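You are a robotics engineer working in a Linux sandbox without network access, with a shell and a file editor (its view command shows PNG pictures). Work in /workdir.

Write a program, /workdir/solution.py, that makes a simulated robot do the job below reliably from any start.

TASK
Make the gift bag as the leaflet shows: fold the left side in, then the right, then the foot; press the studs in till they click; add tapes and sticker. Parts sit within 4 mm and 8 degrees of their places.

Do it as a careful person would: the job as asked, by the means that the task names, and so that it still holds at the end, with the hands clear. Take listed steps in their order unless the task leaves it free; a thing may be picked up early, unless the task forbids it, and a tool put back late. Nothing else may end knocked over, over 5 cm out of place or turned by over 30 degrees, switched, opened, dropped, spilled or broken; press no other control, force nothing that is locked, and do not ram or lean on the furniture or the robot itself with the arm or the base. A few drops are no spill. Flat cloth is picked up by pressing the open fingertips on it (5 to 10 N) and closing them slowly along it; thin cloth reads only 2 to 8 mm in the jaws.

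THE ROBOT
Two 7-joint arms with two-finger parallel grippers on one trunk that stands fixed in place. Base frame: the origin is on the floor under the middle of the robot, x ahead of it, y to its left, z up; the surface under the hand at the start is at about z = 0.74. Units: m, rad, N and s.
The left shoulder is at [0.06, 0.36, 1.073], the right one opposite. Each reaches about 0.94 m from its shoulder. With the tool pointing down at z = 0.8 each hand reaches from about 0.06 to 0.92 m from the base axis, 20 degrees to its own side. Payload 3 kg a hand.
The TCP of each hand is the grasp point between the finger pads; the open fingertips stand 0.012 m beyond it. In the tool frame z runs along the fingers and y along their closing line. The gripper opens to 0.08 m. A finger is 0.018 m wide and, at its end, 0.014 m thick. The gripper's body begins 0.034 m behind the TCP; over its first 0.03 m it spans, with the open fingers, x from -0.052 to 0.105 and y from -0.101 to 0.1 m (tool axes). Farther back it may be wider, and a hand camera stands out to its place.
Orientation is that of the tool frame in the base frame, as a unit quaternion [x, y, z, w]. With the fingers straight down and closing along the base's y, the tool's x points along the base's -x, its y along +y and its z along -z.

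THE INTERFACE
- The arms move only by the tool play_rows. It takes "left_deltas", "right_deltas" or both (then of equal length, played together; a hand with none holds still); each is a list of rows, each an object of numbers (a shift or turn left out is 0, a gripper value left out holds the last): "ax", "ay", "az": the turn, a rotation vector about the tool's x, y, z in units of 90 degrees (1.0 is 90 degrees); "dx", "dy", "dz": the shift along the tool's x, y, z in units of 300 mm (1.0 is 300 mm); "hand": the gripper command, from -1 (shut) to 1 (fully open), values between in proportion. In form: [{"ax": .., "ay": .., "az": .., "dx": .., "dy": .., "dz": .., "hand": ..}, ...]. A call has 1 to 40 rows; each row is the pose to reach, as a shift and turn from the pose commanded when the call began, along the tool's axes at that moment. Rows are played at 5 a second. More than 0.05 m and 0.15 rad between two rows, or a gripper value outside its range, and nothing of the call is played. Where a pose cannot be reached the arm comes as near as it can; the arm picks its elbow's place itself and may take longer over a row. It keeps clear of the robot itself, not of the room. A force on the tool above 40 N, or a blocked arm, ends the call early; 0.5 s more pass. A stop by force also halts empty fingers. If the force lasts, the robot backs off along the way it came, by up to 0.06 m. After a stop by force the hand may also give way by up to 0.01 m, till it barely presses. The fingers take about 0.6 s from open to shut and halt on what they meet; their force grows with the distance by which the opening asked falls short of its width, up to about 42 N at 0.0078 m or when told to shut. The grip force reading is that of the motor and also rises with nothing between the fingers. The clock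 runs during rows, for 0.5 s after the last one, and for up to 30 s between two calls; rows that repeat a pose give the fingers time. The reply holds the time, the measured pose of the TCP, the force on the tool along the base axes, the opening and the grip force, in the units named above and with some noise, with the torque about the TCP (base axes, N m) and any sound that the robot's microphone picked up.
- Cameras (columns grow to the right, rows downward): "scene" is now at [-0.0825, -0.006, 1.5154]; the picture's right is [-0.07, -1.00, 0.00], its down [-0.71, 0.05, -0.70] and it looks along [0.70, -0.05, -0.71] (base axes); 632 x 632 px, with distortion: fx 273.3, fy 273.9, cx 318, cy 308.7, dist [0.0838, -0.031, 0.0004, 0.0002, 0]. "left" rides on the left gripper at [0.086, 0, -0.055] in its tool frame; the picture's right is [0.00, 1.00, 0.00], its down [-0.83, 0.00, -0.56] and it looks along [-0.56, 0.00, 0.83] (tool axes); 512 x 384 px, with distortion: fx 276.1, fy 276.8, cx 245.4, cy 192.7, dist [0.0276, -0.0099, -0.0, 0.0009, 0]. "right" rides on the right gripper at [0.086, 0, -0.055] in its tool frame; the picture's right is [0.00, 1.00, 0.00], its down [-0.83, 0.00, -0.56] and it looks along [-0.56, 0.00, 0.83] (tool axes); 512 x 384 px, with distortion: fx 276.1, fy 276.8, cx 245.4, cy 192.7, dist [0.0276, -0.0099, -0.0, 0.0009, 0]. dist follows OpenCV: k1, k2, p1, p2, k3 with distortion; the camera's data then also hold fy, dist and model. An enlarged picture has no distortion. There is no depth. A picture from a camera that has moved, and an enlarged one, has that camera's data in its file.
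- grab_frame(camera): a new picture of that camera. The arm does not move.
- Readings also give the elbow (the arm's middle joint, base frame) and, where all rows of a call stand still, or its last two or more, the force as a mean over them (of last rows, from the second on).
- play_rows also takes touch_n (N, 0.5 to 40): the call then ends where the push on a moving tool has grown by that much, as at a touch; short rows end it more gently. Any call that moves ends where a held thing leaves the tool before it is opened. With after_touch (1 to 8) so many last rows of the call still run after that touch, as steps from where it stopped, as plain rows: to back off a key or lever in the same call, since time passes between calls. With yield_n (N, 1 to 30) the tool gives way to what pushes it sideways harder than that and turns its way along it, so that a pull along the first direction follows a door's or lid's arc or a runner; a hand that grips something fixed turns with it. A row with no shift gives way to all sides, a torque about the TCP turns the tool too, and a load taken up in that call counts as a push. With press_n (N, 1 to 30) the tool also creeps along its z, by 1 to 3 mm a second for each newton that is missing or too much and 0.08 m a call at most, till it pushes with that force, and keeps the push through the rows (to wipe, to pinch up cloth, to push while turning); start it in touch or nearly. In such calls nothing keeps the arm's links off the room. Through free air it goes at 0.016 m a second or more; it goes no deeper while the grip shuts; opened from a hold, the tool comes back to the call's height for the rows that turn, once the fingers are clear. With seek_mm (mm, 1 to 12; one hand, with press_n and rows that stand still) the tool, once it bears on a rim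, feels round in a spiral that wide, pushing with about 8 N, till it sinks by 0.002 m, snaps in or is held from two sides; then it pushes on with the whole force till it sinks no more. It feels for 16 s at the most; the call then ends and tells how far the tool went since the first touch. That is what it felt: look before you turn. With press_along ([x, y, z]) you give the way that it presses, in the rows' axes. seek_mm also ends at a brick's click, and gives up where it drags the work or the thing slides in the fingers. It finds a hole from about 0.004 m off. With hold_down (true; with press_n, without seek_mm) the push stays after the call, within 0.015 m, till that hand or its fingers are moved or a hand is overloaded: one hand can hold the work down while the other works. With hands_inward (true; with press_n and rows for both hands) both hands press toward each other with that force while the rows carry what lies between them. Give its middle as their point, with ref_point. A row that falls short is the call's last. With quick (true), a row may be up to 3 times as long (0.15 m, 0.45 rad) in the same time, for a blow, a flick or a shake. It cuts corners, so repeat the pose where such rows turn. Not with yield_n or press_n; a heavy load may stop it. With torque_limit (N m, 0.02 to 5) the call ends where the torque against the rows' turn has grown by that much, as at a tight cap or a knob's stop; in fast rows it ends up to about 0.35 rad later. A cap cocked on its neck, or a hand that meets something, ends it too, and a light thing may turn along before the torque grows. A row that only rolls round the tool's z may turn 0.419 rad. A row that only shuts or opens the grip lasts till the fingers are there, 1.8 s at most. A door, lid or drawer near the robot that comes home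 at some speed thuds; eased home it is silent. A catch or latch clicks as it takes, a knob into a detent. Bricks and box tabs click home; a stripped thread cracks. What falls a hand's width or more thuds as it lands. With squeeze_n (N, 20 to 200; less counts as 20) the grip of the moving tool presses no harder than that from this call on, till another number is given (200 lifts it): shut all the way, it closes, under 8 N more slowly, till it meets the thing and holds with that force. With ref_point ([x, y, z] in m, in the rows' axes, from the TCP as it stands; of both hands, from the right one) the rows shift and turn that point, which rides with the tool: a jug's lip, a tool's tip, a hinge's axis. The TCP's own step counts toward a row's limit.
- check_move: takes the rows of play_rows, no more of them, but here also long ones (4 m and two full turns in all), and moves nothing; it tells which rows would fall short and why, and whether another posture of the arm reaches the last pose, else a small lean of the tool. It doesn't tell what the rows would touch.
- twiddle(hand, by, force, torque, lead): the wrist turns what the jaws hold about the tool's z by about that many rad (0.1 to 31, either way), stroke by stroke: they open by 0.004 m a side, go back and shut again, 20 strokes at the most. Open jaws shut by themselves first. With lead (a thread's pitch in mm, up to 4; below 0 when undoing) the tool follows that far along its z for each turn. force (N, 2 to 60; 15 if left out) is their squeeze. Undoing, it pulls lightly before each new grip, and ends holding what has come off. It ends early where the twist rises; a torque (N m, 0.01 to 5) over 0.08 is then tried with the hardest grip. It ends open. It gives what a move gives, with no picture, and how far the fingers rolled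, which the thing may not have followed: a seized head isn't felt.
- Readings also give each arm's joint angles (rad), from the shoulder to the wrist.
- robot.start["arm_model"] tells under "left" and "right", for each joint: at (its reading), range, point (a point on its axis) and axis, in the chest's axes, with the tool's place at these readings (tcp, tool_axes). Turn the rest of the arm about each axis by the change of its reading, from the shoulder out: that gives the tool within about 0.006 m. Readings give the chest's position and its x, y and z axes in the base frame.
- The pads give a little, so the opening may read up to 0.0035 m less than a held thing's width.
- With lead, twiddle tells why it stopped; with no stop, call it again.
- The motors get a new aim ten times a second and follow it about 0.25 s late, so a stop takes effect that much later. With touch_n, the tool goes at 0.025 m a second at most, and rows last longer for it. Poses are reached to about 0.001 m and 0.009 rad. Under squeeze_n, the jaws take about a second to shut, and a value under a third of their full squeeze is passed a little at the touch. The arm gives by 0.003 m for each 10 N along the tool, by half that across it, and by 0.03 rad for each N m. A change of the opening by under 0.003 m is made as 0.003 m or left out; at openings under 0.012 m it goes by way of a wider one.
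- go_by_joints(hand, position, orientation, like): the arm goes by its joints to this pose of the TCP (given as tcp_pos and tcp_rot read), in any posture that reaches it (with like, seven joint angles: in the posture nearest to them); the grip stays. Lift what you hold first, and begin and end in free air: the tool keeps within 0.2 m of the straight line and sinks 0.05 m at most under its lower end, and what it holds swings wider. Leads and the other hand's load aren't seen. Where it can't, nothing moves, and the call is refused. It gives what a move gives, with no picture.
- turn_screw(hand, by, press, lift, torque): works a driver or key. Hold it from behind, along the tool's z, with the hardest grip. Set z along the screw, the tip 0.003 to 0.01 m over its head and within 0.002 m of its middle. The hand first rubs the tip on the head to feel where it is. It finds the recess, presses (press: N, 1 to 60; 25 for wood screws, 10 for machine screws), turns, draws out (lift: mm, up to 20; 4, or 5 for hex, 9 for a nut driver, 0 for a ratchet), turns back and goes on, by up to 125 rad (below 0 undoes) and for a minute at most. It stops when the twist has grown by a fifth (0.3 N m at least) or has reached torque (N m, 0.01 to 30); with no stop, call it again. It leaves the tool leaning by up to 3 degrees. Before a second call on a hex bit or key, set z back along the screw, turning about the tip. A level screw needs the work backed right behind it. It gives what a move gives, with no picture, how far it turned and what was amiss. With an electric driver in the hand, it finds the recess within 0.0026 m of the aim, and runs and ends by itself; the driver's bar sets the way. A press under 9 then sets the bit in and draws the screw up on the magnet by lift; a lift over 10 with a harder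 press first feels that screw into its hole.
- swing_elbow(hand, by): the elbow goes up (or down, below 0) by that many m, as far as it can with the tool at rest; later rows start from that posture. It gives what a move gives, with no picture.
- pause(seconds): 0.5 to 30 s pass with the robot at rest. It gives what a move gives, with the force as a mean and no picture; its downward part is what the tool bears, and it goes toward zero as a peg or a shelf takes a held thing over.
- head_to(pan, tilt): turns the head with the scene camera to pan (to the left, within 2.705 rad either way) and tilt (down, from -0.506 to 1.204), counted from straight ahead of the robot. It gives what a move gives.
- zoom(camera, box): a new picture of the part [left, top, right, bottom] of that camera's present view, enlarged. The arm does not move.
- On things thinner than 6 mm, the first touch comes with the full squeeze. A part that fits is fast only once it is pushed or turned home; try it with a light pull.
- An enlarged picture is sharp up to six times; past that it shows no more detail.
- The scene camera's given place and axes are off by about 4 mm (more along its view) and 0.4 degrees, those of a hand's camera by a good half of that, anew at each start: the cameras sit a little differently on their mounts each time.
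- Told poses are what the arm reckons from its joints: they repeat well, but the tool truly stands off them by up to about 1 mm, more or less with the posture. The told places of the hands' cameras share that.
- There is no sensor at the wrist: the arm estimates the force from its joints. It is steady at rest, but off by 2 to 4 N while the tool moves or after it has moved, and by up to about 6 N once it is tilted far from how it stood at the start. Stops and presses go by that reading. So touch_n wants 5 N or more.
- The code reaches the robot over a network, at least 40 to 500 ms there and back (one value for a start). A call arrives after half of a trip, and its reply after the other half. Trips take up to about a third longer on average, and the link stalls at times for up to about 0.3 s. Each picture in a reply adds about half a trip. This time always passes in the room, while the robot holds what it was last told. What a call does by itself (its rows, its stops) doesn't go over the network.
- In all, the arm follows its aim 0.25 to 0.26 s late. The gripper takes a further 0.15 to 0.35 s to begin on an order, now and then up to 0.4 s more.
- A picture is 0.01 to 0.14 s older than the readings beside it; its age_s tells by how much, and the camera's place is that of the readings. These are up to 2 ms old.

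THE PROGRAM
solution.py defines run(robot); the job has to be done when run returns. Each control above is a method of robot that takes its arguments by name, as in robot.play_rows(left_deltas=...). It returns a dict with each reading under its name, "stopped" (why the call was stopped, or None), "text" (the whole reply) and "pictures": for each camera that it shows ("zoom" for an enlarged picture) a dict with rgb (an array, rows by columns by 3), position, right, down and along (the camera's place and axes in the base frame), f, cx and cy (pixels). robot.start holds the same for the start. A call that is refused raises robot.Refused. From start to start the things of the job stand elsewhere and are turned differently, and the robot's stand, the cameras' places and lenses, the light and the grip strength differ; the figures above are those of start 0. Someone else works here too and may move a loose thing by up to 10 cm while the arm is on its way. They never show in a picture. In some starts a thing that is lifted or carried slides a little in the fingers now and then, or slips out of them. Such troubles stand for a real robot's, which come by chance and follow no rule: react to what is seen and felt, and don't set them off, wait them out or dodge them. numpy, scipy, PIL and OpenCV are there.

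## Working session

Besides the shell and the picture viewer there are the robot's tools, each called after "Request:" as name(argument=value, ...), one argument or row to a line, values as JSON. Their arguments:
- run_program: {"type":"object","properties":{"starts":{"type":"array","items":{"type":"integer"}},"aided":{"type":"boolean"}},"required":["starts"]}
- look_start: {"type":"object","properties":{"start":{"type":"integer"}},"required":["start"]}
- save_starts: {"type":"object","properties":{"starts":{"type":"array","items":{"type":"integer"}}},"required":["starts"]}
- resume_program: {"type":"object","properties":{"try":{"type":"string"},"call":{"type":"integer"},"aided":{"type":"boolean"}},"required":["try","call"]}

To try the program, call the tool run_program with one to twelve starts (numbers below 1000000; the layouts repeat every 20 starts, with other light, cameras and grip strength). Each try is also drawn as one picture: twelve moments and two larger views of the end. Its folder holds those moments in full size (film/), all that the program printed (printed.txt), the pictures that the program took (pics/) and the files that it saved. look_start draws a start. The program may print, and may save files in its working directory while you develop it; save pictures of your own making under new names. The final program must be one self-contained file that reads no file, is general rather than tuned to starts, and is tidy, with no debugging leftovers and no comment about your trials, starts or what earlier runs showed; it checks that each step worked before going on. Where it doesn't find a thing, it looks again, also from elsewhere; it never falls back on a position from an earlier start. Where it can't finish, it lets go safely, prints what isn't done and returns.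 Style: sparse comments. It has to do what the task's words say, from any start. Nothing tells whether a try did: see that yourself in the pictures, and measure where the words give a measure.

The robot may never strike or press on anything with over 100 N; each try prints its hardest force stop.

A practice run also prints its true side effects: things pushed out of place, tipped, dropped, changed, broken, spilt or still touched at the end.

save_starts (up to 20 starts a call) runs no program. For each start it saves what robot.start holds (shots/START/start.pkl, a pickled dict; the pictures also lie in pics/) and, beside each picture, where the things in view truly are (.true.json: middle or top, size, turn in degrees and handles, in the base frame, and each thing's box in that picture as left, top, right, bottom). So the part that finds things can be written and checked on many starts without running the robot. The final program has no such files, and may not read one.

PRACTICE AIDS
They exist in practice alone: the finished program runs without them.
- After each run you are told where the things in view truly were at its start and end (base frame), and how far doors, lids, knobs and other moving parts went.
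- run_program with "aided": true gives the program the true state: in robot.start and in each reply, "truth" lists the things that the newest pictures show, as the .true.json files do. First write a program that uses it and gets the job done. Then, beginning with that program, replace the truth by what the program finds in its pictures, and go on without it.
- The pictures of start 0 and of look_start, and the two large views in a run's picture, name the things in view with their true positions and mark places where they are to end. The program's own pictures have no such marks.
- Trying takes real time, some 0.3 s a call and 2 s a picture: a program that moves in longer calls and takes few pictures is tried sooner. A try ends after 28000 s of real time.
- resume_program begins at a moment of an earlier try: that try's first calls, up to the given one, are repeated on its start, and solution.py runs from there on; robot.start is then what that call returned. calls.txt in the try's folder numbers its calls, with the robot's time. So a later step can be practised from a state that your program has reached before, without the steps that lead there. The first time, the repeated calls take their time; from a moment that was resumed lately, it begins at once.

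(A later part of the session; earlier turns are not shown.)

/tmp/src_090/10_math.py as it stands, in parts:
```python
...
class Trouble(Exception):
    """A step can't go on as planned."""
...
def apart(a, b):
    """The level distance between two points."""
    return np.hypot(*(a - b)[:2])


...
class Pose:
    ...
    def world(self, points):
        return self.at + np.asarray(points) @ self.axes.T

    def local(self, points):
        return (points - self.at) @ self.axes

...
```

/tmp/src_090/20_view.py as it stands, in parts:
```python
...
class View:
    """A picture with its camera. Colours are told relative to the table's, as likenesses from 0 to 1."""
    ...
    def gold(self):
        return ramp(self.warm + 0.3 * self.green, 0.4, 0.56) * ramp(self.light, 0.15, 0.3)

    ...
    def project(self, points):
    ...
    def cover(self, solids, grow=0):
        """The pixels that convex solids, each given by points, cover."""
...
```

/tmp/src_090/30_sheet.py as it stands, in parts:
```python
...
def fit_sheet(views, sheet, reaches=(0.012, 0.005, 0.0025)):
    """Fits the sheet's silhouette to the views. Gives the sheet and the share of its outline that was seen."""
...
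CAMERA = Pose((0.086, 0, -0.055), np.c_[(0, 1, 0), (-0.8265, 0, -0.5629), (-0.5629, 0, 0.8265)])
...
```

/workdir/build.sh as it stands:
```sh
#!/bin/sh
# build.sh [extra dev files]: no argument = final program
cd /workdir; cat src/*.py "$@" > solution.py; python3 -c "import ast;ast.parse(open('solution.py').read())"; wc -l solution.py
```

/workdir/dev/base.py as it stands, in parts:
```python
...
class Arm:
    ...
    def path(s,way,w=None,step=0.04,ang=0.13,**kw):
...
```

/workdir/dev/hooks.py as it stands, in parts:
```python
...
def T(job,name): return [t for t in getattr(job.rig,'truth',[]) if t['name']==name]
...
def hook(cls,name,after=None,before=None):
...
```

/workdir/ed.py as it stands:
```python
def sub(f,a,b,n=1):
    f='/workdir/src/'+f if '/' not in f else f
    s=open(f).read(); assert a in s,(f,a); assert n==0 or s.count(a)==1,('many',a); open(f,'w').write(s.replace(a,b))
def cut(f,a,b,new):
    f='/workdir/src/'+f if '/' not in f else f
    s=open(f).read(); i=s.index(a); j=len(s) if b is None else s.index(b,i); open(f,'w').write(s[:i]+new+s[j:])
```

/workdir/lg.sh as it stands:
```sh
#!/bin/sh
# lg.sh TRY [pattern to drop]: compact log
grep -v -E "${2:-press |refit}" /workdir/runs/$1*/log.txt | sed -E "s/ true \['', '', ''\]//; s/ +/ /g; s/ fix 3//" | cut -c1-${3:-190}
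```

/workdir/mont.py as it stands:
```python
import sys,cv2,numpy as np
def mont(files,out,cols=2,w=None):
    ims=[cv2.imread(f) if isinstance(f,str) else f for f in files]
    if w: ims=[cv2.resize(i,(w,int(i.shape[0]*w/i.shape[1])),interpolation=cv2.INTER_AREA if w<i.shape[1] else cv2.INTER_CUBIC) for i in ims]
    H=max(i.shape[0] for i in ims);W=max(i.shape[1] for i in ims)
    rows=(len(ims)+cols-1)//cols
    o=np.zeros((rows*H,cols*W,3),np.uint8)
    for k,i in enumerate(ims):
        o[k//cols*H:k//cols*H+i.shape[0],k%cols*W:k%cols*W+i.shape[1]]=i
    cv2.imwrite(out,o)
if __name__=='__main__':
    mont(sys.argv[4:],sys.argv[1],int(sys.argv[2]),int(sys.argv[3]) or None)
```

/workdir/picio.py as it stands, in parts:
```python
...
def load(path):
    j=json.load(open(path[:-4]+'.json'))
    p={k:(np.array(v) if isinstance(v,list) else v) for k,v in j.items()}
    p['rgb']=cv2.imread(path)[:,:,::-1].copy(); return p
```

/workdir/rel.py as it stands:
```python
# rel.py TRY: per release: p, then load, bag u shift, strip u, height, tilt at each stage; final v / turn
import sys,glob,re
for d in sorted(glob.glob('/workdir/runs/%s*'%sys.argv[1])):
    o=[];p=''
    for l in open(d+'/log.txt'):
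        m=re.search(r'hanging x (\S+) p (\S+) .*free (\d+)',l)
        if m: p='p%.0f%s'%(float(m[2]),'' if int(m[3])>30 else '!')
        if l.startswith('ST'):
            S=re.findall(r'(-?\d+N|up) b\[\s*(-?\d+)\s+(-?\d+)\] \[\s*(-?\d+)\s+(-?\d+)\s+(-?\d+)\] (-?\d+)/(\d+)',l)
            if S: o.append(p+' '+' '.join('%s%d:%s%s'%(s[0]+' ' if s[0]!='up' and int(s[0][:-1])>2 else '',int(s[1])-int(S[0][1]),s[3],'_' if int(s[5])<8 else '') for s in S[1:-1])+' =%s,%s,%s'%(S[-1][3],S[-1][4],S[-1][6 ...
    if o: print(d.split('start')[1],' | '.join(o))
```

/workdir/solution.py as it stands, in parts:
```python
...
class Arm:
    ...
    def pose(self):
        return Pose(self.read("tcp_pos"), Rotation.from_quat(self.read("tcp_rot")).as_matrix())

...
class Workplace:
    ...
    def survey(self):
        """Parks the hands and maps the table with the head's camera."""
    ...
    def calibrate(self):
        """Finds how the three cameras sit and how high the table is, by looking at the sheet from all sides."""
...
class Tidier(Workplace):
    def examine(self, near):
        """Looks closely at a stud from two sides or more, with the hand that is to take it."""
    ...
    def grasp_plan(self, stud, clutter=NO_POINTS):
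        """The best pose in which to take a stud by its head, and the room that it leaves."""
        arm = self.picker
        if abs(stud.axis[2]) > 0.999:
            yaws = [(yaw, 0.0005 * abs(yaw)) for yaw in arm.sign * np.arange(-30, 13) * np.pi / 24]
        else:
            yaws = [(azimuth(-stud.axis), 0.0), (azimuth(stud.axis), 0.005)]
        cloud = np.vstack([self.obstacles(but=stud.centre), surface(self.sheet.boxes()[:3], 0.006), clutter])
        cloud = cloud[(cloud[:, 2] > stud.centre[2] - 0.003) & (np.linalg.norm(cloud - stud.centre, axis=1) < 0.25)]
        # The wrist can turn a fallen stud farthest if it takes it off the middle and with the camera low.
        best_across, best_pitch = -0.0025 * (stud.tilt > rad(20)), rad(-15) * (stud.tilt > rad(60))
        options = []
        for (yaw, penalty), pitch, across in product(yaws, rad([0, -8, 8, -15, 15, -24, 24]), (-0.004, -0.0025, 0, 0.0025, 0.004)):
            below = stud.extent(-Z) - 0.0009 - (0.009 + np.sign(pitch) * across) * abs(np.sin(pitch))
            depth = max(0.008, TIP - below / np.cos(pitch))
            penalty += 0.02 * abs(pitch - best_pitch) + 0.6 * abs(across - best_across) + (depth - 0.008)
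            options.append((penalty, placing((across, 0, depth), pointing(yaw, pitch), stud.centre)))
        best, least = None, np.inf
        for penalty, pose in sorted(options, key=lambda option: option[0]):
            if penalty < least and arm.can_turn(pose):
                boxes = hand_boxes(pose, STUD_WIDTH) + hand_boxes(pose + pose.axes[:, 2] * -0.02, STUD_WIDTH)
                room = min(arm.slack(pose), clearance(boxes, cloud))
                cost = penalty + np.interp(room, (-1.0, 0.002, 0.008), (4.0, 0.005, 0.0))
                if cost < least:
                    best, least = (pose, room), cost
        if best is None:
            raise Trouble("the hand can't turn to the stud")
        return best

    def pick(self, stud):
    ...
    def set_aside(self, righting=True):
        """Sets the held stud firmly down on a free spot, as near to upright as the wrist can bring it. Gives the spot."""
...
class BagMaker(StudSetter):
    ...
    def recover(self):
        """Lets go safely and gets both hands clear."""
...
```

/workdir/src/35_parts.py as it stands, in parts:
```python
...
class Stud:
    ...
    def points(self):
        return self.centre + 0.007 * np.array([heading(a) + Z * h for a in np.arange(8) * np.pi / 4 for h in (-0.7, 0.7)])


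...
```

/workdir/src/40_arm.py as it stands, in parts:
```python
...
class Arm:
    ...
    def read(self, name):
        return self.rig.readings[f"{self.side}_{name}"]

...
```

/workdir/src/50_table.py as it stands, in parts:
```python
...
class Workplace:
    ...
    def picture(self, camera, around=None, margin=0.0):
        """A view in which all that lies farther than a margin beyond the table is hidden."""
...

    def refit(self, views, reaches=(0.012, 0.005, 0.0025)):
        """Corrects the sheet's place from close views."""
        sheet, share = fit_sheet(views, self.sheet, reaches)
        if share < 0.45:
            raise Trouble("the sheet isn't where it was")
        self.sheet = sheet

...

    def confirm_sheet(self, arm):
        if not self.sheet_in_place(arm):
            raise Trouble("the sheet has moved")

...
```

Request:
run_program(
  starts=[83,100,110,111,112,113,115,116,117,118,119,121],
  aided=true,
)

```text
start 83: the program ran to its end; ended at 307 s after 173 calls; force stops 0; side effects: none; picture: runs/111_start83/film.png
truly, at the start (base frame, m): printed sheet middle [0.49, 0.015, 0.74], turned -110.0 degrees; white tape strip middle [0.368, -0.167, 0.785], turned -102.0 degrees; white tape strip middle [0.426, -0.18, 0.785], turned -102.0 degrees; purple sticker middle [0.49, -0.192, 0.786], turned -102.0 degrees; gold press stud middle [0.315, 0.262, 0.747], turned 33.0 degrees; gold press stud middle [0.36, 0.357, 0.747], turned 167.0 degrees; gold press stud middle [0.327, 0.165, 0.747], turned 81.0 degrees; stud holder middle [0.468, 0.29, 0.748], turned -90.0 degrees; printed sheet left flap middle [0.532, 0.131, 0.756], turned to 19.7 degrees (shut 180.0, open 0.0); tape strip holder middle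 [0.427, -0.201, 0.762], turned -102.0 degrees; printed sheet right flap middle [0.45, -0.102, 0.756], turned to 19.7 degrees (shut 180.0, open 0.0); leaflet middle [0.736, 0.011, 0.873], turned -90.0 degrees; printed sheet foot flap middle [0.369, 0.058, 0.751], turned to 32.0 degrees (shut 180.0, open 0.0)
truly, at the end (base frame, m): printed sheet middle [0.527, 0.147, 0.74], turned -91.0 degrees; white tape strip middle [0.368, -0.167, 0.785], turned -102.0 degrees; white tape strip middle [0.426, -0.18, 0.785], turned -102.0 degrees; purple sticker middle [0.49, -0.192, 0.786], turned -102.0 degrees; gold press stud middle [0.315, 0.262, 0.747], turned 33.0 degrees; gold press stud middle [0.36, 0.357, 0.747], turned 167.0 degrees; gold press stud middle [0.421, 0.361, 0.747], turned 81.0 degrees; stud holder middle [0.468, 0.29, 0.748], turned -90.0 degrees; tape strip holder middle [0.427, -0.201, 0.762], turned -102.0 degrees
truly, parts that move: printed sheet left flap turns from 180 (shut) to 0 (open) degrees: 19.7 at the start, 17.8 to 180.3 on the way, 173.9 at the end; printed sheet right flap turns from 180 (shut) to 0 (open) degrees: 19.7 at the start, 19.3 to 19.7 on the way, 19.3 at the end; printed sheet foot flap turns from 180 (shut) to 0 (open) degrees: 32 at the start, 32 to 32 on the way, 32 at the end
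folding the left side: the stud isn't to be seen there
folding the right side: the sheet isn't where it was
folding the right side: the sheet isn't where it was
folding the right side: the sheet isn't where it was
folding the right side: the sheet isn't where it was
folding the right side: the sheet isn't where it was
folding the right side: the sheet isn't where it was
Not done: folding the right side; folding the foot; setting stud 1; setting stud 2; setting stud 3; laying the first tape; smoothing the first tape; laying the second tape; smoothing the second tape; laying the sticker; smoothing the sticker; leaving the bag well on the table

start 100: the program ran to its end; ended at 689 s after 410 calls; force stops 0; side effects: none; picture: runs/111_start100/film.png
truly, at the start (base frame, m): printed sheet middle [0.708, 0.084, 0.74], turned -99.0 degrees; white tape strip middle [0.639, -0.302, 0.785], turned -66.0 degrees; white tape strip middle [0.694, -0.278, 0.785], turned -66.0 degrees; purple sticker middle [0.753, -0.25, 0.786], turned -66.0 degrees; gold press stud middle [0.689, 0.266, 0.747], turned 38.0 degrees; gold press stud middle [0.815, 0.303, 0.747], turned 67.0 degrees; gold press stud middle [0.645, 0.16, 0.748], turned -151.0 degrees; stud holder middle [0.718, 0.34, 0.748], turned -90.0 degrees; tape strip holder middle [0.707, -0.294, 0.762], turned -66.0 degrees; printed sheet right flap middle [0.69, -0.039, 0.756], turned to 19.7 degrees (shut 180.0, open 0.0); printed sheet left flap middle [0.728, 0.206, 0.756], turned to 19.7 degrees (shut 180.0, open 0.0); printed sheet foot flap middle [0.581, 0.104, 0.751], turned to 32.0 degrees (shut 180.0, open 0.0)
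truly, at the end (base frame, m): printed sheet middle [0.668, -0.02, 0.74], turned -92.0 degrees; white tape strip middle [0.633, -0.019, 0.744], turned -92.0 degrees; white tape strip middle [0.747, -0.022, 0.744], turned -92.0 degrees; purple sticker middle [0.691, -0.021, 0.744], turned -92.0 degrees; gold press stud middle [0.579, -0.018, 0.749], turned 36.0 degrees; gold press stud middle [0.58, 0.037, 0.749], turned 64.0 degrees; gold press stud middle [0.577, -0.073, 0.749], turned -153.0 degrees; bagged purple dress middle [0.304, -0.764, 0.845], turned 90.0 degrees
truly, parts that move: printed sheet right flap turns from 180 (shut) to 0 (open) degrees: 19.7 at the start, 19.2 to 180.3 on the way, 179.7 at the end; printed sheet left flap turns from 180 (shut) to 0 (open) degrees: 19.7 at the start, 19.6 to 180.3 on the way, 179.6 at the end; printed sheet foot flap turns from 180 (shut) to 0 (open) degrees: 32 at the start, 32 to 180.3 on the way, 179.6 at the end
folding the left side: the move stopped (stopped in row 3 (left hand): the held thing left the tool; the commanded pose is now the measured one)
The gift bag is made.

start 110: the program ran to its end; ended at 640 s after 316 calls; force stops 0; side effects: none; picture: runs/111_start110/film.png
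truly, at the start (base frame, m): printed sheet middle [0.393, 0.0, 0.74], turned -97.0 degrees; white tape strip middle [0.37, -0.305, 0.785], turned -98.0 degrees; white tape strip middle [0.43, -0.313, 0.785], turned -98.0 degrees; purple sticker middle [0.494, -0.32, 0.786], turned -98.0 degrees; gold press stud middle [0.483, 0.331, 0.747], turned 76.0 degrees; leaflet middle [0.681, 0.042, 0.873], turned -91.0 degrees; stud holder middle [0.418, 0.29, 0.748], turned -90.0 degrees; tape strip holder middle [0.432, -0.334, 0.762], turned -98.0 degrees; printed sheet left flap middle [0.409, 0.123, 0.756], turned to 19.7 degrees (shut 180.0, open 0.0); printed sheet right flap middle [0.38, -0.123, 0.756], turned to 19.7 degrees (shut 180.0, open 0.0)
truly, at the end (base frame, m): printed sheet middle [0.413, 0.048, 0.74], turned -96.0 degrees; white tape strip middle [0.378, 0.053, 0.744], turned -96.0 degrees; white tape strip middle [0.493, 0.041, 0.744], turned -96.0 degrees; purple sticker middle [0.437, 0.046, 0.744], turned -96.0 degrees; gold press stud middle [0.319, 0.002, 0.749], turned -12.0 degrees; gold press stud middle [0.33, 0.112, 0.749], turned 1.0 degrees; gold press stud middle [0.324, 0.057, 0.749], turned -169.0 degrees; tape strip holder middle [0.432, -0.333, 0.762], turned -98.0 degrees; stud holder middle [0.418, 0.29, 0.748], turned -90.0 degrees
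truly, parts that move: printed sheet left flap turns from 180 (shut) to 0 (open) degrees: 19.7 at the start, 19.7 to 180.3 on the way, 179.6 at the end; printed sheet right flap turns from 180 (shut) to 0 (open) degrees: 19.7 at the start, 19.6 to 180.3 on the way, 179.7 at the end; printed sheet foot flap turns from 180 (shut) to 0 (open) degrees: 32 at the start, 32 to 180.3 on the way, 179.6 at the end
The gift bag is made.

start 111: the program ran to its end; ended at 574 s after 336 calls; force stops 0; side effects: none; picture: runs/111_start111/film.png
truly, at the start (base frame, m): printed sheet middle [0.466, -0.095, 0.74], turned -102.0 degrees; white tape strip middle [0.346, -0.388, 0.785], turned -84.0 degrees; white tape strip middle [0.405, -0.382, 0.785], turned -84.0 degrees; purple sticker middle [0.47, -0.373, 0.786], turned -84.0 degrees; gold press stud middle [0.594, 0.294, 0.747], turned 116.0 degrees; gold press stud middle [0.583, 0.213, 0.747], turned 18.0 degrees; gold press stud middle [0.345, 0.103, 0.747], turned 116.0 degrees; printed sheet right flap middle [0.442, -0.217, 0.756], turned to 19.5 degrees (shut 180.0, open 0.0); tape strip holder middle [0.412, -0.401, 0.762], turned -84.0 degrees; leaflet middle [0.72, 0.022, 0.873], turned -90.0 degrees; printed sheet foot flap middle [0.341, -0.069, 0.751], turned to 32.0 degrees (shut 180.0, open 0.0); printed sheet left flap middle [0.492, 0.025, 0.756], turned to 19.5 degrees (shut 180.0, open 0.0); stud holder middle [0.468, 0.24, 0.748], turned -90.0 degrees
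truly, at the end (base frame, m): printed sheet middle [0.491, -0.044, 0.74], turned -90.0 degrees; white tape strip middle [0.571, -0.044, 0.744], turned -90.0 degrees; white tape strip middle [0.456, -0.044, 0.744], turned -89.0 degrees; purple sticker middle [0.514, -0.044, 0.744], turned -90.0 degrees; gold press stud middle [0.402, -0.1, 0.749], turned 117.0 degrees; gold press stud middle [0.401, 0.01, 0.749], turned 18.0 degrees; gold press stud middle [0.402, -0.045, 0.749], turned 115.0 degrees; tape strip holder middle [0.412, -0.401, 0.762], turned -84.0 degrees; stud holder middle [0.468, 0.24, 0.748], turned -90.0 degrees
truly, parts that move: printed sheet right flap turns from 180 (shut) to 0 (open) degrees: 19.5 at the start, 19.1 to 180.3 on the way, 179.7 at the end; printed sheet foot flap turns from 180 (shut) to 0 (open) degrees: 32 at the start, 32 to 180.3 on the way, 179.6 at the end; printed sheet left flap turns from 180 (shut) to 0 (open) degrees: 19.5 at the start, 19.2 to 180.3 on the way, 179.6 at the end
The gift bag is made.

start 112: the program ran to its end; ended at 729 s after 359 calls; force stops 0; side effects: none; picture: runs/111_start112/film.png
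truly, at the start (base frame, m): printed sheet middle [0.516, -0.017, 0.74], turned -78.0 degrees; white tape strip middle [0.399, -0.411, 0.785], turned -58.0 degrees; white tape strip middle [0.449, -0.379, 0.785], turned -58.0 degrees; purple sticker middle [0.503, -0.343, 0.786], turned -58.0 degrees; printed sheet right flap middle [0.543, -0.138, 0.756], turned to 19.7 degrees (shut 180.0, open 0.0); stud holder middle [0.518, 0.24, 0.748], turned -90.0 degrees; tape strip holder middle [0.464, -0.394, 0.762], turned -58.0 degrees; leaflet middle [0.783, 0.004, 0.873], turned -89.0 degrees; printed sheet left flap middle [0.492, 0.104, 0.756], turned to 19.7 degrees (shut 180.0, open 0.0); printed sheet foot flap middle [0.391, -0.044, 0.751], turned to 32.0 degrees (shut 180.0, open 0.0)
truly, at the end (base frame, m): printed sheet middle [0.524, 0.009, 0.74], turned -88.0 degrees; white tape strip middle [0.604, 0.012, 0.744], turned -88.0 degrees; white tape strip middle [0.488, 0.007, 0.744], turned -88.0 degrees; purple sticker middle [0.547, 0.01, 0.744], turned -88.0 degrees; gold press stud middle [0.435, 0.006, 0.749], turned -128.0 degrees; gold press stud middle [0.436, -0.049, 0.749], turned 20.0 degrees; gold press stud middle [0.433, 0.061, 0.749], turned -140.0 degrees; tape strip holder middle [0.464, -0.394, 0.762], turned -58.0 degrees; stud holder middle [0.518, 0.24, 0.748], turned -90.0 degrees
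truly, parts that move: printed sheet right flap turns from 180 (shut) to 0 (open) degrees: 19.7 at the start, 19.4 to 180.3 on the way, 179.7 at the end; printed sheet left flap turns from 180 (shut) to 0 (open) degrees: 19.7 at the start, 19.1 to 180.3 on the way, 179.6 at the end; printed sheet foot flap turns from 180 (shut) to 0 (open) degrees: 32 at the start, 32 to 180.3 on the way, 179.6 at the end
The gift bag is made.

start 113: the program ran to its end; ended at 475 s after 299 calls; force stops 0; side effects: none; picture: runs/111_start113/film.png
truly, at the start (base frame, m): printed sheet middle [0.429, -0.097, 0.74], turned -98.0 degrees; white tape strip middle [0.426, -0.387, 0.785], turned -126.0 degrees; white tape strip middle [0.475, -0.422, 0.785], turned -126.0 degrees; purple sticker middle [0.529, -0.458, 0.786], turned -126.0 degrees; gold press stud middle [0.445, 0.17, 0.747], turned -78.0 degrees; gold press stud middle [0.594, -0.089, 0.747], turned 46.0 degrees; gold press stud middle [0.588, -0.131, 0.747], turned 168.0 degrees; tape strip holder middle [0.467, -0.441, 0.762], turned -126.0 degrees; printed sheet left flap middle [0.448, 0.025, 0.756], turned to 19.5 degrees (shut 180.0, open 0.0); printed sheet right flap middle [0.414, -0.22, 0.756], turned to 19.5 degrees (shut 180.0, open 0.0); stud holder middle [0.452, 0.202, 0.748], turned -126.0 degrees; printed sheet foot flap middle [0.303, -0.08, 0.751], turned to 32.0 degrees (shut 180.0, open 0.0); leaflet middle [0.73, -0.129, 0.873], turned -91.0 degrees
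truly, at the end (base frame, m): printed sheet middle [0.441, -0.035, 0.74], turned -96.0 degrees; white tape strip middle [0.407, -0.03, 0.744], turned -96.0 degrees; white tape strip middle [0.522, -0.041, 0.744], turned -96.0 degrees; purple sticker middle [0.465, -0.037, 0.744], turned -96.0 degrees; gold press stud middle [0.352, -0.025, 0.749], turned -137.0 degrees; gold press stud middle [0.358, 0.029, 0.749], turned 40.0 degrees; gold press stud middle [0.346, -0.08, 0.749], turned 161.0 degrees; tape strip holder middle [0.467, -0.441, 0.762], turned -126.0 degrees
truly, parts that move: printed sheet left flap turns from 180 (shut) to 0 (open) degrees: 19.5 at the start, 19.5 to 180.3 on the way, 179.6 at the end; printed sheet right flap turns from 180 (shut) to 0 (open) degrees: 19.5 at the start, 19.5 to 180.3 on the way, 179.7 at the end; printed sheet foot flap turns from 180 (shut) to 0 (open) degrees: 32 at the start, 32 to 180.3 on the way, 179.6 at the end
The gift bag is made.

start 115: the program ran to its end; ended at 642 s after 348 calls; force stops 0; side effects: none; picture: runs/111_start115/film.png
truly, at the start (base frame, m): printed sheet middle [0.393, 0.078, 0.74], turned -95.0 degrees; white tape strip middle [0.325, -0.299, 0.785], turned -56.0 degrees; white tape strip middle [0.375, -0.265, 0.785], turned -56.0 degrees; purple sticker middle [0.427, -0.227, 0.786], turned -56.0 degrees; gold press stud middle [0.391, 0.353, 0.747], turned 132.0 degrees; gold press stud middle [0.444, 0.123, 0.748], turned -94.0 degrees; gold press stud middle [0.525, 0.309, 0.747], turned -136.0 degrees; leaflet middle [0.651, 0.035, 0.873], turned -86.0 degrees; printed sheet right flap middle [0.385, -0.046, 0.756], turned to 19.5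 degrees (shut 180.0, open 0.0); tape strip holder middle [0.39, -0.279, 0.762], turned -56.0 degrees; stud holder middle [0.418, 0.29, 0.748], turned -90.0 degrees; printed sheet foot flap middle [0.266, 0.088, 0.751], turned to 32.0 degrees (shut 180.0, open 0.0); printed sheet left flap middle [0.404, 0.201, 0.756], turned to 19.5 degrees (shut 180.0, open 0.0)
truly, at the end (base frame, m): printed sheet middle [0.397, 0.016, 0.74], turned -94.0 degrees; white tape strip middle [0.362, 0.02, 0.744], turned -94.0 degrees; white tape strip middle [0.477, 0.011, 0.744], turned -94.0 degrees; purple sticker middle [0.42, 0.015, 0.744], turned -94.0 degrees; gold press stud middle [0.309, 0.022, 0.749], turned 127.0 degrees; gold press stud middle [0.305, -0.033, 0.749], turned -98.0 degrees; gold press stud middle [0.313, 0.077, 0.749], turned -134.0 degrees; tape strip holder middle [0.39, -0.279, 0.762], turned -56.0 degrees; stud holder middle [0.418, 0.29, 0.748], turned -90.0 degrees
truly, parts that move: printed sheet right flap turns from 180 (shut) to 0 (open) degrees: 19.5 at the start, 19.5 to 180.3 on the way, 179.7 at the end; printed sheet foot flap turns from 180 (shut) to 0 (open) degrees: 32 at the start, 32 to 180.3 on the way, 179.6 at the end; printed sheet left flap turns from 180 (shut) to 0 (open) degrees: 19.5 at the start, 19 to 180.3 on the way, 179.6 at the end
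The gift bag is made.

start 116: the program ran to its end; ended at 556 s after 346 calls; force stops 0; side effects: none; picture: runs/111_start116/film.png
truly, at the start (base frame, m): printed sheet middle [0.394, -0.025, 0.74], turned -93.0 degrees; white tape strip middle [0.33, -0.246, 0.785], turned -89.0 degrees; white tape strip middle [0.39, -0.245, 0.785], turned -89.0 degrees; purple sticker middle [0.455, -0.241, 0.786], turned -89.0 degrees; gold press stud middle [0.524, 0.236, 0.747], turned -28.0 degrees; gold press stud middle [0.555, -0.029, 0.747], turned -130.0 degrees; gold press stud middle [0.388, -0.008, 0.748], turned 22.0 degrees; tape strip holder middle [0.395, -0.265, 0.762], turned -89.0 degrees; printed sheet right flap middle [0.39, -0.149, 0.756], turned to 19.7 degrees (shut 180.0, open 0.0); stud holder middle [0.418, 0.24, 0.748], turned -90.0 degrees; printed sheet left flap middle [0.401, 0.098, 0.756], turned to 19.7 degrees (shut 180.0, open 0.0); leaflet middle [0.683, -0.014, 0.873], turned -91.0 degrees; printed sheet foot flap middle [0.266, -0.019, 0.751], turned to 32.0 degrees (shut 180.0, open 0.0)
truly, at the end (base frame, m): printed sheet middle [0.401, 0.042, 0.74], turned -91.0 degrees; white tape strip middle [0.483, 0.04, 0.744], turned -91.0 degrees; white tape strip middle [0.367, 0.044, 0.744], turned -91.0 degrees; purple sticker middle [0.425, 0.042, 0.744], turned -92.0 degrees; gold press stud middle [0.313, 0.099, 0.749], turned -30.0 degrees; gold press stud middle [0.312, 0.045, 0.749], turned -131.0 degrees; gold press stud middle [0.311, -0.01, 0.749], turned 22.0 degrees; tape strip holder middle [0.395, -0.265, 0.762], turned -89.0 degrees; stud holder middle [0.418, 0.24, 0.748], turned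 -90.0 degrees
truly, parts that move: printed sheet right flap turns from 180 (shut) to 0 (open) degrees: 19.7 at the start, 19.7 to 180.3 on the way, 179.7 at the end; printed sheet left flap turns from 180 (shut) to 0 (open) degrees: 19.7 at the start, 19.7 to 180.3 on the way, 179.6 at the end; printed sheet foot flap turns from 180 (shut) to 0 (open) degrees: 32 at the start, 32 to 180.3 on the way, 179.6 at the end
The gift bag is made.

start 117: the program ran to its end; ended at 901 s after 424 calls; force stops 0; side effects: press stud does not stay where it was left; picture: runs/111_start117/film.png
truly, at the start (base frame, m): printed sheet middle [0.399, -0.142, 0.74], turned 76.0 degrees; white tape strip middle [0.467, -0.402, 0.785], turned -104.0 degrees; white tape strip middle [0.525, -0.417, 0.785], turned -104.0 degrees; purple sticker middle [0.589, -0.431, 0.786], turned -104.0 degrees; gold press stud middle [0.512, 0.173, 0.747], turned -85.0 degrees; leaflet middle [0.665, -0.028, 0.873], turned -88.0 degrees; stud holder middle [0.418, 0.19, 0.748], turned -90.0 degrees; printed sheet left flap middle [0.369, -0.262, 0.756], turned to 19.5 degrees (shut 180.0, open 0.0); printed sheet foot flap middle [0.523, -0.172, 0.751], turned to 32.0 degrees (shut 180.0, open 0.0); tape strip holder middle [0.525, -0.437, 0.762], turned -104.0 degrees; printed sheet right flap middle [0.427, -0.021, 0.756], turned to 19.5 degrees (shut 180.0, open 0.0)
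truly, at the end (base frame, m): printed sheet middle [0.364, -0.058, 0.74], turned -89.0 degrees; white tape strip middle [0.467, -0.402, 0.785], turned -104.0 degrees; white tape strip middle [0.525, -0.417, 0.785], turned -104.0 degrees; purple sticker middle [0.589, -0.431, 0.786], turned -104.0 degrees; gold press stud middle [0.275, -0.06, 0.749], turned -83.0 degrees; gold press stud middle [0.273, -0.005, 0.749], turned 3.0 degrees; tape strip holder middle [0.525, -0.437, 0.762], turned -104.0 degrees; box lid middle [0.58, 0.82, 0.897], turned -90.0 degrees
truly, parts that move: printed sheet left flap turns from 180 (shut) to 0 (open) degrees: 19.5 at the start, 17.8 to 180.3 on the way, 179.6 at the end; printed sheet foot flap turns from 180 (shut) to 0 (open) degrees: 32 at the start, 32 to 180.3 on the way, 179.6 at the end; printed sheet right flap turns from 180 (shut) to 0 (open) degrees: 19.5 at the start, 18.8 to 180.3 on the way, 179.7 at the end
setting stud 1: the move stopped (stopped in row 4 (left hand): the held thing left the tool; the commanded pose is now the measured one)
setting stud 3: no loose stud is to be seen
setting stud 3: no loose stud is to be seen
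setting stud 3: no loose stud is to be seen
setting stud 3: no loose stud is to be seen
setting stud 3: no loose stud is to be seen
setting stud 3: no loose stud is to be seen
Not done: setting stud 3; laying the first tape; smoothing the first tape; laying the second tape; smoothing the second tape; laying the sticker; smoothing the sticker; leaving the bag well on the table

start 118: the program ran to its end; ended at 648 s after 331 calls; force stops 0; side effects: none; picture: runs/111_start118/film.png
truly, at the start (base frame, m): printed sheet middle [0.508, 0.006, 0.74], turned -90.0 degrees; white tape strip middle [0.466, -0.296, 0.785], turned -93.0 degrees; white tape strip middle [0.526, -0.299, 0.785], turned -93.0 degrees; purple sticker middle [0.591, -0.3, 0.786], turned -93.0 degrees; gold press stud middle [0.319, 0.224, 0.747], turned -115.0 degrees; gold press stud middle [0.528, 0.303, 0.747], turned 76.0 degrees; gold press stud middle [0.547, 0.071, 0.748], turned -109.0 degrees; printed sheet right flap middle [0.509, -0.118, 0.756], turned to 19.7 degrees (shut 180.0, open 0.0); stud holder middle [0.468, 0.24, 0.748], turned -90.0 degrees; tape strip holder middle [0.53, -0.319, 0.762], turned -93.0 degrees; printed sheet left flap middle [0.509, 0.129, 0.756], turned to 19.7 degrees (shut 180.0, open 0.0); leaflet middle [0.736, -0.034, 0.873], turned -88.0 degrees; printed sheet foot flap middle [0.38, 0.006, 0.751], turned to 32.0 degrees (shut 180.0, open 0.0)
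truly, at the end (base frame, m): printed sheet middle [0.494, 0.05, 0.74], turned -91.0 degrees; white tape strip middle [0.575, 0.049, 0.744], turned -91.0 degrees; white tape strip middle [0.46, 0.05, 0.744], turned -91.0 degrees; purple sticker middle [0.518, 0.05, 0.744], turned -91.0 degrees; gold press stud middle [0.405, 0.051, 0.749], turned -116.0 degrees; gold press stud middle [0.405, 0.106, 0.749], turned 75.0 degrees; gold press stud middle [0.404, -0.004, 0.749], turned -56.0 degrees; tape strip holder middle [0.53, -0.319, 0.762], turned -93.0 degrees; stud holder middle [0.468, 0.24, 0.748], turned -90.0 degrees
truly, parts that move: printed sheet right flap turns from 180 (shut) to 0 (open) degrees: 19.7 at the start, 19.6 to 180.3 on the way, 179.7 at the end; printed sheet left flap turns from 180 (shut) to 0 (open) degrees: 19.7 at the start, 18.6 to 180.3 on the way, 179.6 at the end; printed sheet foot flap turns from 180 (shut) to 0 (open) degrees: 32 at the start, 32 to 180.3 on the way, 179.6 at the end
The gift bag is made.

start 119: the program ran to its end; ended at 964 s after 514 calls; force stops 0; side effects: none; picture: runs/111_start119/film.png
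truly, at the start (base frame, m): printed sheet middle [0.522, -0.186, 0.74], turned -81.0 degrees; white tape strip middle [0.537, -0.45, 0.785], turned -66.0 degrees; white tape strip middle [0.592, -0.425, 0.785], turned -66.0 degrees; purple sticker middle [0.65, -0.396, 0.786], turned -66.0 degrees; gold press stud middle [0.521, -0.114, 0.748], turned -52.0 degrees; gold press stud middle [0.579, 0.007, 0.747], turned 65.0 degrees; tape strip holder middle [0.605, -0.441, 0.762], turned -66.0 degrees; printed sheet right flap middle [0.543, -0.308, 0.756], turned to 19.6 degrees (shut 180.0, open 0.0); printed sheet left flap middle [0.503, -0.064, 0.756], turned to 19.6 degrees (shut 180.0, open 0.0); printed sheet foot flap middle [0.396, -0.207, 0.751], turned to 32.0 degrees (shut 180.0, open 0.0); stud holder middle [0.518, 0.19, 0.748], turned -90.0 degrees
truly, at the end (base frame, m): printed sheet middle [0.488, -0.058, 0.74], turned -89.0 degrees; white tape strip middle [0.537, -0.45, 0.785], turned -66.0 degrees; white tape strip middle [0.592, -0.425, 0.785], turned -66.0 degrees; purple sticker middle [0.65, -0.396, 0.786], turned -66.0 degrees; gold press stud middle [0.399, -0.059, 0.749], turned -114.0 degrees; gold press stud middle [0.398, -0.004, 0.749], turned 83.0 degrees; tape strip holder middle [0.605, -0.441, 0.762], turned -66.0 degrees
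truly, parts that move: printed sheet right flap turns from 180 (shut) to 0 (open) degrees: 19.6 at the start, 19.6 to 180.3 on the way, 179.7 at the end; printed sheet left flap turns from 180 (shut) to 0 (open) degrees: 19.6 at the start, 18.9 to 180.3 on the way, 179.6 at the end; printed sheet foot flap turns from 180 (shut) to 0 (open) degrees: 32 at the start, 32 to 180.3 on the way, 179.6 at the end
folding the left side: the move stopped (stopped in row 7 (left hand): the held thing left the tool; the commanded pose is now the measured one)
setting stud 3: no loose stud is to be seen
setting stud 3: no loose stud is to be seen
setting stud 3: no loose stud is to be seen
setting stud 3: no loose stud is to be seen
setting stud 3: no loose stud is to be seen
setting stud 3: no loose stud is to be seen
Not done: setting stud 3; laying the first tape; smoothing the first tape; laying the second tape; smoothing the second tape; laying the sticker; smoothing the sticker; leaving the bag well on the table

start 121: the program ran to its end; ended at 656 s after 349 calls; force stops 0; side effects: none; picture: runs/111_start121/film.png
truly, at the start (base frame, m): printed sheet middle [0.478, -0.086, 0.74], turned -92.0 degrees; white tape strip middle [0.453, -0.358, 0.785], turned -90.0 degrees; white tape strip middle [0.513, -0.357, 0.785], turned -90.0 degrees; purple sticker middle [0.578, -0.355, 0.786], turned -90.0 degrees; gold press stud middle [0.465, -0.026, 0.748], turned 18.0 degrees; tape strip holder middle [0.518, -0.377, 0.762], turned -90.0 degrees; printed sheet right flap middle [0.475, -0.21, 0.756], turned to 19.7 degrees (shut 180.0, open 0.0); stud holder middle [0.468, 0.19, 0.748], turned -90.0 degrees; printed sheet left flap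 middle [0.484, 0.037, 0.756], turned to 19.7 degrees (shut 180.0, open 0.0); leaflet middle [0.723, -0.071, 0.873], turned -90.0 degrees; printed sheet foot flap middle [0.35, -0.082, 0.751], turned to 32.0 degrees (shut 180.0, open 0.0)
truly, at the end (base frame, m): printed sheet middle [0.486, 0.008, 0.74], turned -91.0 degrees; white tape strip middle [0.451, 0.01, 0.744], turned -91.0 degrees; white tape strip middle [0.566, 0.007, 0.744], turned -91.0 degrees; purple sticker middle [0.507, 0.009, 0.744], turned -91.0 degrees; gold press stud middle [0.397, 0.01, 0.749], turned -116.0 degrees; gold press stud middle [0.398, 0.065, 0.749], turned 54.0 degrees; gold press stud middle [0.396, -0.045, 0.749], turned -161.0 degrees; tape strip holder middle [0.518, -0.377, 0.762], turned -90.0 degrees
truly, parts that move: printed sheet right flap turns from 180 (shut) to 0 (open) degrees: 19.7 at the start, 19.6 to 180.3 on the way, 179.7 at the end; printed sheet left flap turns from 180 (shut) to 0 (open) degrees: 19.7 at the start, 19.1 to 180.3 on the way, 179.6 at the end; printed sheet foot flap turns from 180 (shut) to 0 (open) degrees: 32 at the start, 32 to 180.3 on the way, 179.6 at the end
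folding the left side: the move stopped (stopped in row 18 (left hand): the held thing left the tool; the commanded pose is now the measured one)
The gift bag is made.
```

```bash
cd /workdir; python3 rel.py 111; for s in 100 117 119 121; do echo == $s; grep -B3 -A3 "left the tool" runs/111_start$s/log.txt | sed -E "s/ +/ /g; s/ true \[.*'\]//; s/the commanded.*//" | cut -c1-160; done; ./lg.sh 111_start83 | sed -n '24,46p' | cut -c1-150
```

```text
100 p4 -5:8 8N -5:10 8N -3:-1_ =0,0,0 | p3 0:5 8N -1:6 6N 3:0_ =0,0,0 | p2 0:4 9N -1:4 7N 1:-1_ =-1,0,0
110 p2 -6:8 12N -7:9 10N -5:-1_ =-2,1,0 | p3 -6:7 10N -9:9 11N -7:0_ =0,1,0 | p4 0:4 10N 1:3 10N 2:-1_ =0,1,0
111 p2 1:4 11N 1:6 8N 3:0_ =0,0,0 | p13 0:4 9N 1:4 8N 2:0_ =0,0,1 | p2 0:4 7N 1:3 6N 3:0_ =0,0,0
112 p2 -6:9 11N -7:11 10N -5:1_ =0,0,0 | p1 -3:7 10N -3:10 12N 0:-1_ =0,1,0 | p0 1:3 11N 0:4 8N 2:0_ =0,0,0
113 p2 -6:7 13N -8:9 12N -6:-1_ =-1,2,0 | p2 -6:6 7N -5:7 9N -4:-2 =-3,1,0 | p3 0:3 9N 1:2 8N 3:-1_ =-1,1,0
115 p3 -6:7 13N -7:8 14N -2:-3_ =-2,0,0 | p4 0:5 11N -1:6 8N 1:-1_ =-1,-1,0 | p3 0:3 10N 0:2 11N 3:-1_ =-2,0,0
116 p2 -6:8 12N -9:10 10N -6:-1_ =-1,1,0 | p3 3N -7:8 10N -8:10 9N -6:0_ =0,1,0 | p2 0:3 11N 0:4 11N 2:0_ =0,1,-1
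118 p2 0:6 9N 0:6 9N 2:0_ =0,1,0 | p2 0:5 8N -2:6 8N 1:-1_ =0,2,0 | p2 1:4 9N -2:6 7N 0:0_ =0,1,0
121 p2 -7:8 15N -6:9 13N -4:-1_ =-1,0,0 | p3 -5:8 8N -7:10 8N -5:0_ =-1,0,0 | p2 0:3 10N -1:4 9N 1:-1_ =-1,-2,0
== 100
 26 47 examine at [645.3 160.7 750.5] tilt 0 az 0 err [0.3 0.7 0.5] true tilt 0
 26 47 grasp_plan yaw 0 pitch 0 at [0. 0. 8.] room 0.0090
 32 57 pick left w 0.0123
 ! 33 [] stopped in row 3 (left hand): the held thing left the tool; 
 33 59 >recover 
 37 64 survey S(0.707 0.084 -99) err [-1.1 0.4 0.4] -0.0 ang [20. 20. 32.] studs [[645, 159], [814, 302]] fix 3
 39 64 survey S(0.707 0.084 -99) err [-1. 0.3 0.4] -0.0 ang [20. 20. 32.] studs [[645, 159], [814, 302]] fix 3
== 117
 155 304 examine at [426.3 235. 749.3] tilt 0 az 0 err [ 0.3 -0. 0.3] true tilt 0
 155 304 grasp_plan yaw -67 pitch 0 at [0. 0. 8.] room 0.0087
 161 311 pick left w 0.0125
 ! 162 [] stopped in row 4 (left hand): the held thing left the tool; 
 162 312 >recover 
 166 317 survey S(0.368 -0.057 -88) err [ 1.3 -0.5 0.3] 0.6 ang [180. 180. 164.] studs [[362, 267], [511, 171]] fix 3
 166 317 free_shift [10. 0. 0.] cost 0.010 room 0.017
== 119
 46 76 examine at [579. 7.6 748.6] tilt 0 az 0 err [ 0. 0.6 -0.4] true tilt 0
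 46 76 grasp_plan yaw -83 pitch 0 at [-4. 0. 8.] room 0.0071
 52 83 pick left w 0.0126
 ! 53 [] stopped in row 7 (left hand): the held thing left the tool; 
 53 86 >recover 
 57 91 survey S(0.521 -0.186 -81) err [-0.6 -0.2 -0.5] 0.5 ang [20. 20. 33.] studs [[515, 256]] fix 3
 59 91 survey S(0.521 -0.186 -81) err [-0.5 -0.2 -0.5] 0.5 ang [20. 20. 33.] studs [[515, 256]] fix 3
== 121
 26 50 examine at [464.7 -25.7 749.9] tilt 0 az 0 err [-0.3 0.3 -0.1] true tilt 0
 26 50 grasp_plan yaw 0 pitch 0 at [0. 0. 8.] room 0.0154
 32 61 pick left w 0.0121
 ! 33 [] stopped in row 18 (left hand): the held thing left the tool; 
 33 66 >recover 
 37 71 survey S(0.477 -0.086 -92) err [-0.8 -0.3 -0.2] -0.1 ang [20. 20. 33.] studs [[351, 63], [384, 182], [460, 235]] fix 3
 39 71 survey S(0.477 -0.086 -92) err [-0.9 -0.3 -0.2] -0.1 ang [20. 20. 33.] studs [[350, 63], [384, 182], [460, 235]] fix 3
 57 110 >fold 0
 63 124 free_shift [ 30. -30. 0.] cost 0.042 room 0.001
 63 124 >drag [ 30. -30. 0.]
 75 144 survey S(0.439 0.059 -91) err [-1. -0.3 -0. ] 0.3 ang [18. 20. 32.] studs [[360, 355], [315, 260], [421, 360]]
 75 144 >recover 
 77 144 survey S(0.439 0.059 -91) err [-0.9 -0.2 -0. ] 0.3 ang [18. 20. 32.] studs [[360, 355], [315, 260], [421, 360]]
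 79 144 survey S(0.439 0.059 -91) err [-0.9 -0.2 -0. ] 0.3 ang [18. 20. 32.] studs [[360, 355], [316, 260], [421, 360]]
 79 144 >fold 0
 79 144 free_shift [ 0. -10. 0.] cost 0.131 room 0.006
 79 144 free_shift [ 0. -10. 0.] cost 0.131 room 0.006
 79 144 >drag [ 0. -10. 0.]
 92 169 survey S(0.440 0.050 -91) err [-0.3 -0.8 -0. ] 0.2 ang [18. 20. 33.] studs [[360, 355], [315, 260], [421, 360]]
 92 169 free_shift [0. 0. 0.] cost 0.125 room 0.012
 120 209 survey S(0.440 0.050 -91) err [-0.8 -0.6 -0. ] 0.2 ang [173. 19. 33.] studs [[360, 355], [316, 260], [421, 360]]
 120 209 >attempt folding the right side
 122 209 survey S(0.440 0.050 -91) err [-0.6 -0.5 -0. ] 0.2 ang [173. 19. 32.] studs [[360, 355], [315, 260], [421, 360]]
 122 209 >fold 1
 122 209 free_shift [80. 90. 0.] cost 0.261 room -0.012
 122 209 free_shift [80. 90. 0.] cost 0.261 room -0.012
 122 209 >drag [80. 90. 0.]
 135 236 survey S(0.527 0.147 -91) err [ 0.1 -0.1 -0. ] 0.2 ang [173. 19. 32.] studs [[360, 355], [315, 260], [421, 360]]
 135 236 free_shift [-10. 20. 0.] cost 0.182 room 0.004
 135 236 free_shift [-10. 20. 0.] cost 0.182 room 0.004
```

```bash
cd /workdir && ./lg.sh 111_start83 "press " | sed -n '50,62p' | cut -c1-150; P=runs/111_start83/pics; L=$(ls $P/*.png | tail -5); echo $L; python3 mont.py /tmp/a.png 3 480 $(ls $P/*zoom.png | tail -1) $(ls $P/*left.png | tail -1) $(ls $P/*right.png | tail -1)
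```

```text
 135 236 free_shift [-10. 20. 0.] cost 0.182 room 0.004
 135 236 free_shift [-10. 20. 0.] cost 0.182 room 0.004
 135 236 >drag [-10. 20. 0.]
 137 243 >recover 
 140 246 survey S(0.527 0.147 -91) err [ 0.1 -0.1 -0. ] 0.2 ang [173. 19. 32.] studs [[360, 356], [316, 260], [421, 360]]
 142 246 survey S(0.527 0.147 -91) err [ 0.1 -0.1 -0. ] 0.2 ang [173. 19. 32.] studs [[360, 355], [315, 260], [421, 360]]
 142 246 >fold 1
 142 246 free_shift [-10. 20. 0.] cost 0.182 room 0.004
 142 246 free_shift [-10. 20. 0.] cost 0.182 room 0.004
 142 246 >drag [-10. 20. 0.]
 144 255 >recover 
 147 258 survey S(0.527 0.147 -91) err [ 0.1 -0.2 -0. ] 0.2 ang [173. 19. 32.] studs [[360, 355], [315, 260], [421, 360]]
 149 258 survey S(0.527 0.147 -91) err [ 0.1 -0.1 -0. ] 0.2 ang [173. 19. 32.] studs [[360, 355], [315, 260], [421, 360]]
runs/111_start83/pics/199_zoom.png runs/111_start83/pics/200_zoom.png runs/111_start83/pics/201_zoom.png runs/111_start83/pics/202_zoom.png runs/111_start83/pics/205_left.png
```

View /tmp/a.png

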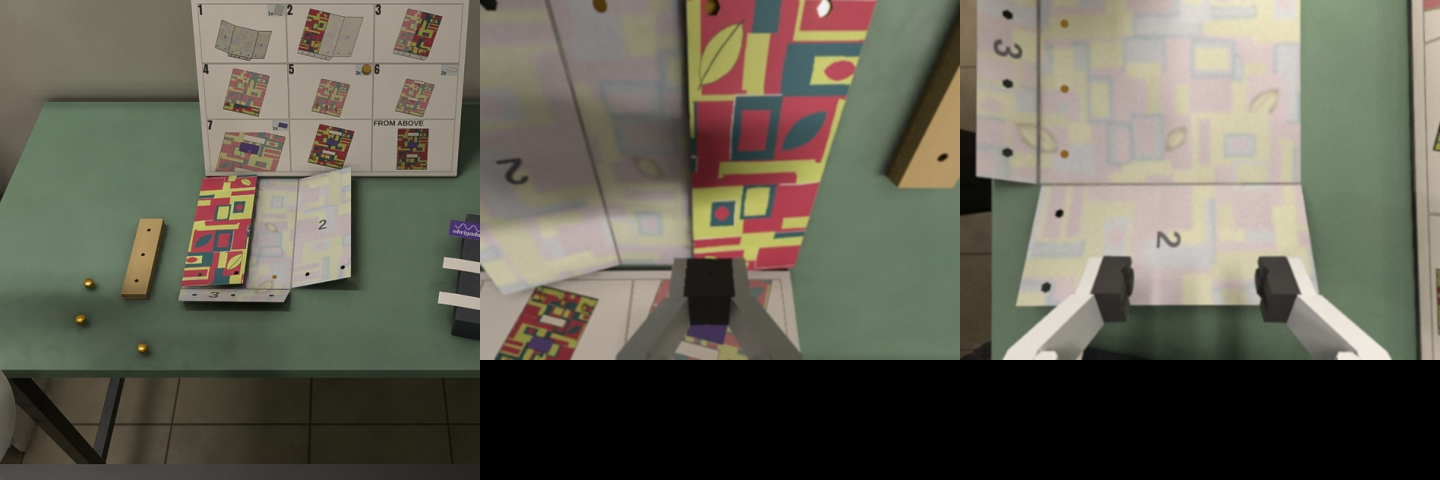

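```bash
cd /workdir && cat > /tmp/e.py <<'E'
from ed import *
cut('50_table.py','    def refit(self, views','    def confirm_sheet','''    def sheet_in(self, views, reaches):
        """The sheet as close views show it against the bare table, or None."""
        for view in views:
            view.hidden |= view.cover([box.points(0.04) for box in self.fixtures.values()], 6)
        sheet, share = fit_sheet(views, self.sheet, reaches)
        return sheet if share > 0.45 else None

    def refit(self, views):
        sheet = self.sheet_in(views, (0.012, 0.005, 0.0025))
        if sheet is None:
            raise Trouble("the sheet isn't where it was")
        self.sheet = sheet

    def sheet_in_place(self, arm):
        seen = self.sheet_in([self.picture(arm.side)], (0.005, 0.0025))
        return seen is not None and apart(seen.centre, self.sheet.centre) < 0.006

''')
E
./py.sh /tmp/e.py; cat picio.py py.sh | head -30; cat > /tmp/h.py <<'E'
import sys,glob,json
sys.path.insert(0,'/workdir')
exec(''.join(open(f).read() for f in sorted(glob.glob('/workdir/src/*.py'))))
import picio
for d in sorted(glob.glob('/workdir/runs/111*')+glob.glob('/workdir/runs/108_start10*')):
    o=[]
    for f in sorted(glob.glob(d+'/pics/*left.png')):
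        p=picio.load(f)
        if not 0.81<p['position'][2]<0.87: continue
        v=View(p,'left',np.zeros(6)); c=v.project(v.told.world(CAMERA.local(np.array([[0,0,0.008]]))))[0]
        m=v.gold[int(c[1])-45:int(c[1])+35,int(c[0])-16:int(c[0])+17]>0.5
        if m.sum()>200:
            r=np.where(m.sum(1)>6)[0]; o.append('%d..%d'%(r.min()-45,r.max()-45))
    print(d[-3:],o)
E
python3 /tmp/h.py
```

```text
import json,cv2,numpy as np
def load(path):
    j=json.load(open(path[:-4]+'.json'))
    p={k:(np.array(v) if isinstance(v,list) else v) for k,v in j.items()}
    p['rgb']=cv2.imread(path)[:,:,::-1].copy(); return p
#!/bin/bash
cd /workdir; PYTHONPATH=$PYTHONPATH:/workdir python3 "$@"
100 ['-17..23', '-17..22']
102 ['-3..17', '-19..23', '-17..24']
100 ['-18..22', '-19..22', '-18..22']
110 ['-24..17', '-24..18', '-23..19']
111 ['-23..19', '-23..20', '-25..18']
112 ['-30..10', '-32..8', '-31..9']
113 ['-19..20', '-30..10', '-30..11']
115 ['-21..20', '-22..20', '-21..20']
116 ['-24..17', '-23..19', '-20..21']
117 ['-29..11', '-28..13']
118 ['-22..20', '-22..20']
119 ['-39..-20', '-5..16', '-14..26', '-43..27']
121 ['-5..34', '-45..28', '-15..28']
t83 []
```

```bash
cd /workdir && cat >> dev/hooks.py <<'E'
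def inhand(j,*a):
    j.rig.picture(j.picker.side); t=[j.picker.pose.local(np.array(t['centre'])) for t in T(j,'gold press stud')]
    return str(min(t,key=np.linalg.norm)*1e3-j.held.centre*1e3-(0,0,2)) if t and j.held else ''
hook(Tidier,'carry',lambda j,r,*a:inhand(j))
E
cat > dev/deep.py <<'E'
def run(robot):
    j=BagMaker(robot); j.calibrate(); out=[]
    for k in range(4):
        try:
            j.survey(); j.pick(j.examine(min(j.studs,key=lambda p:apart(p,j.sheet.centre)))); j.set_aside(); out.append('ok')
        except Trouble as e: out.append(str(e)[:50]); j.recover()
    print(out)
E
./build.sh dev/hooks.py dev/deep.py; sed -i 's/depth = max(0.008, TIP - below/depth = max(0.0045, TIP - below/; s/(depth - 0.008)/(depth - 0.0045)/' solution.py
```

```text
1744 solution.py
```

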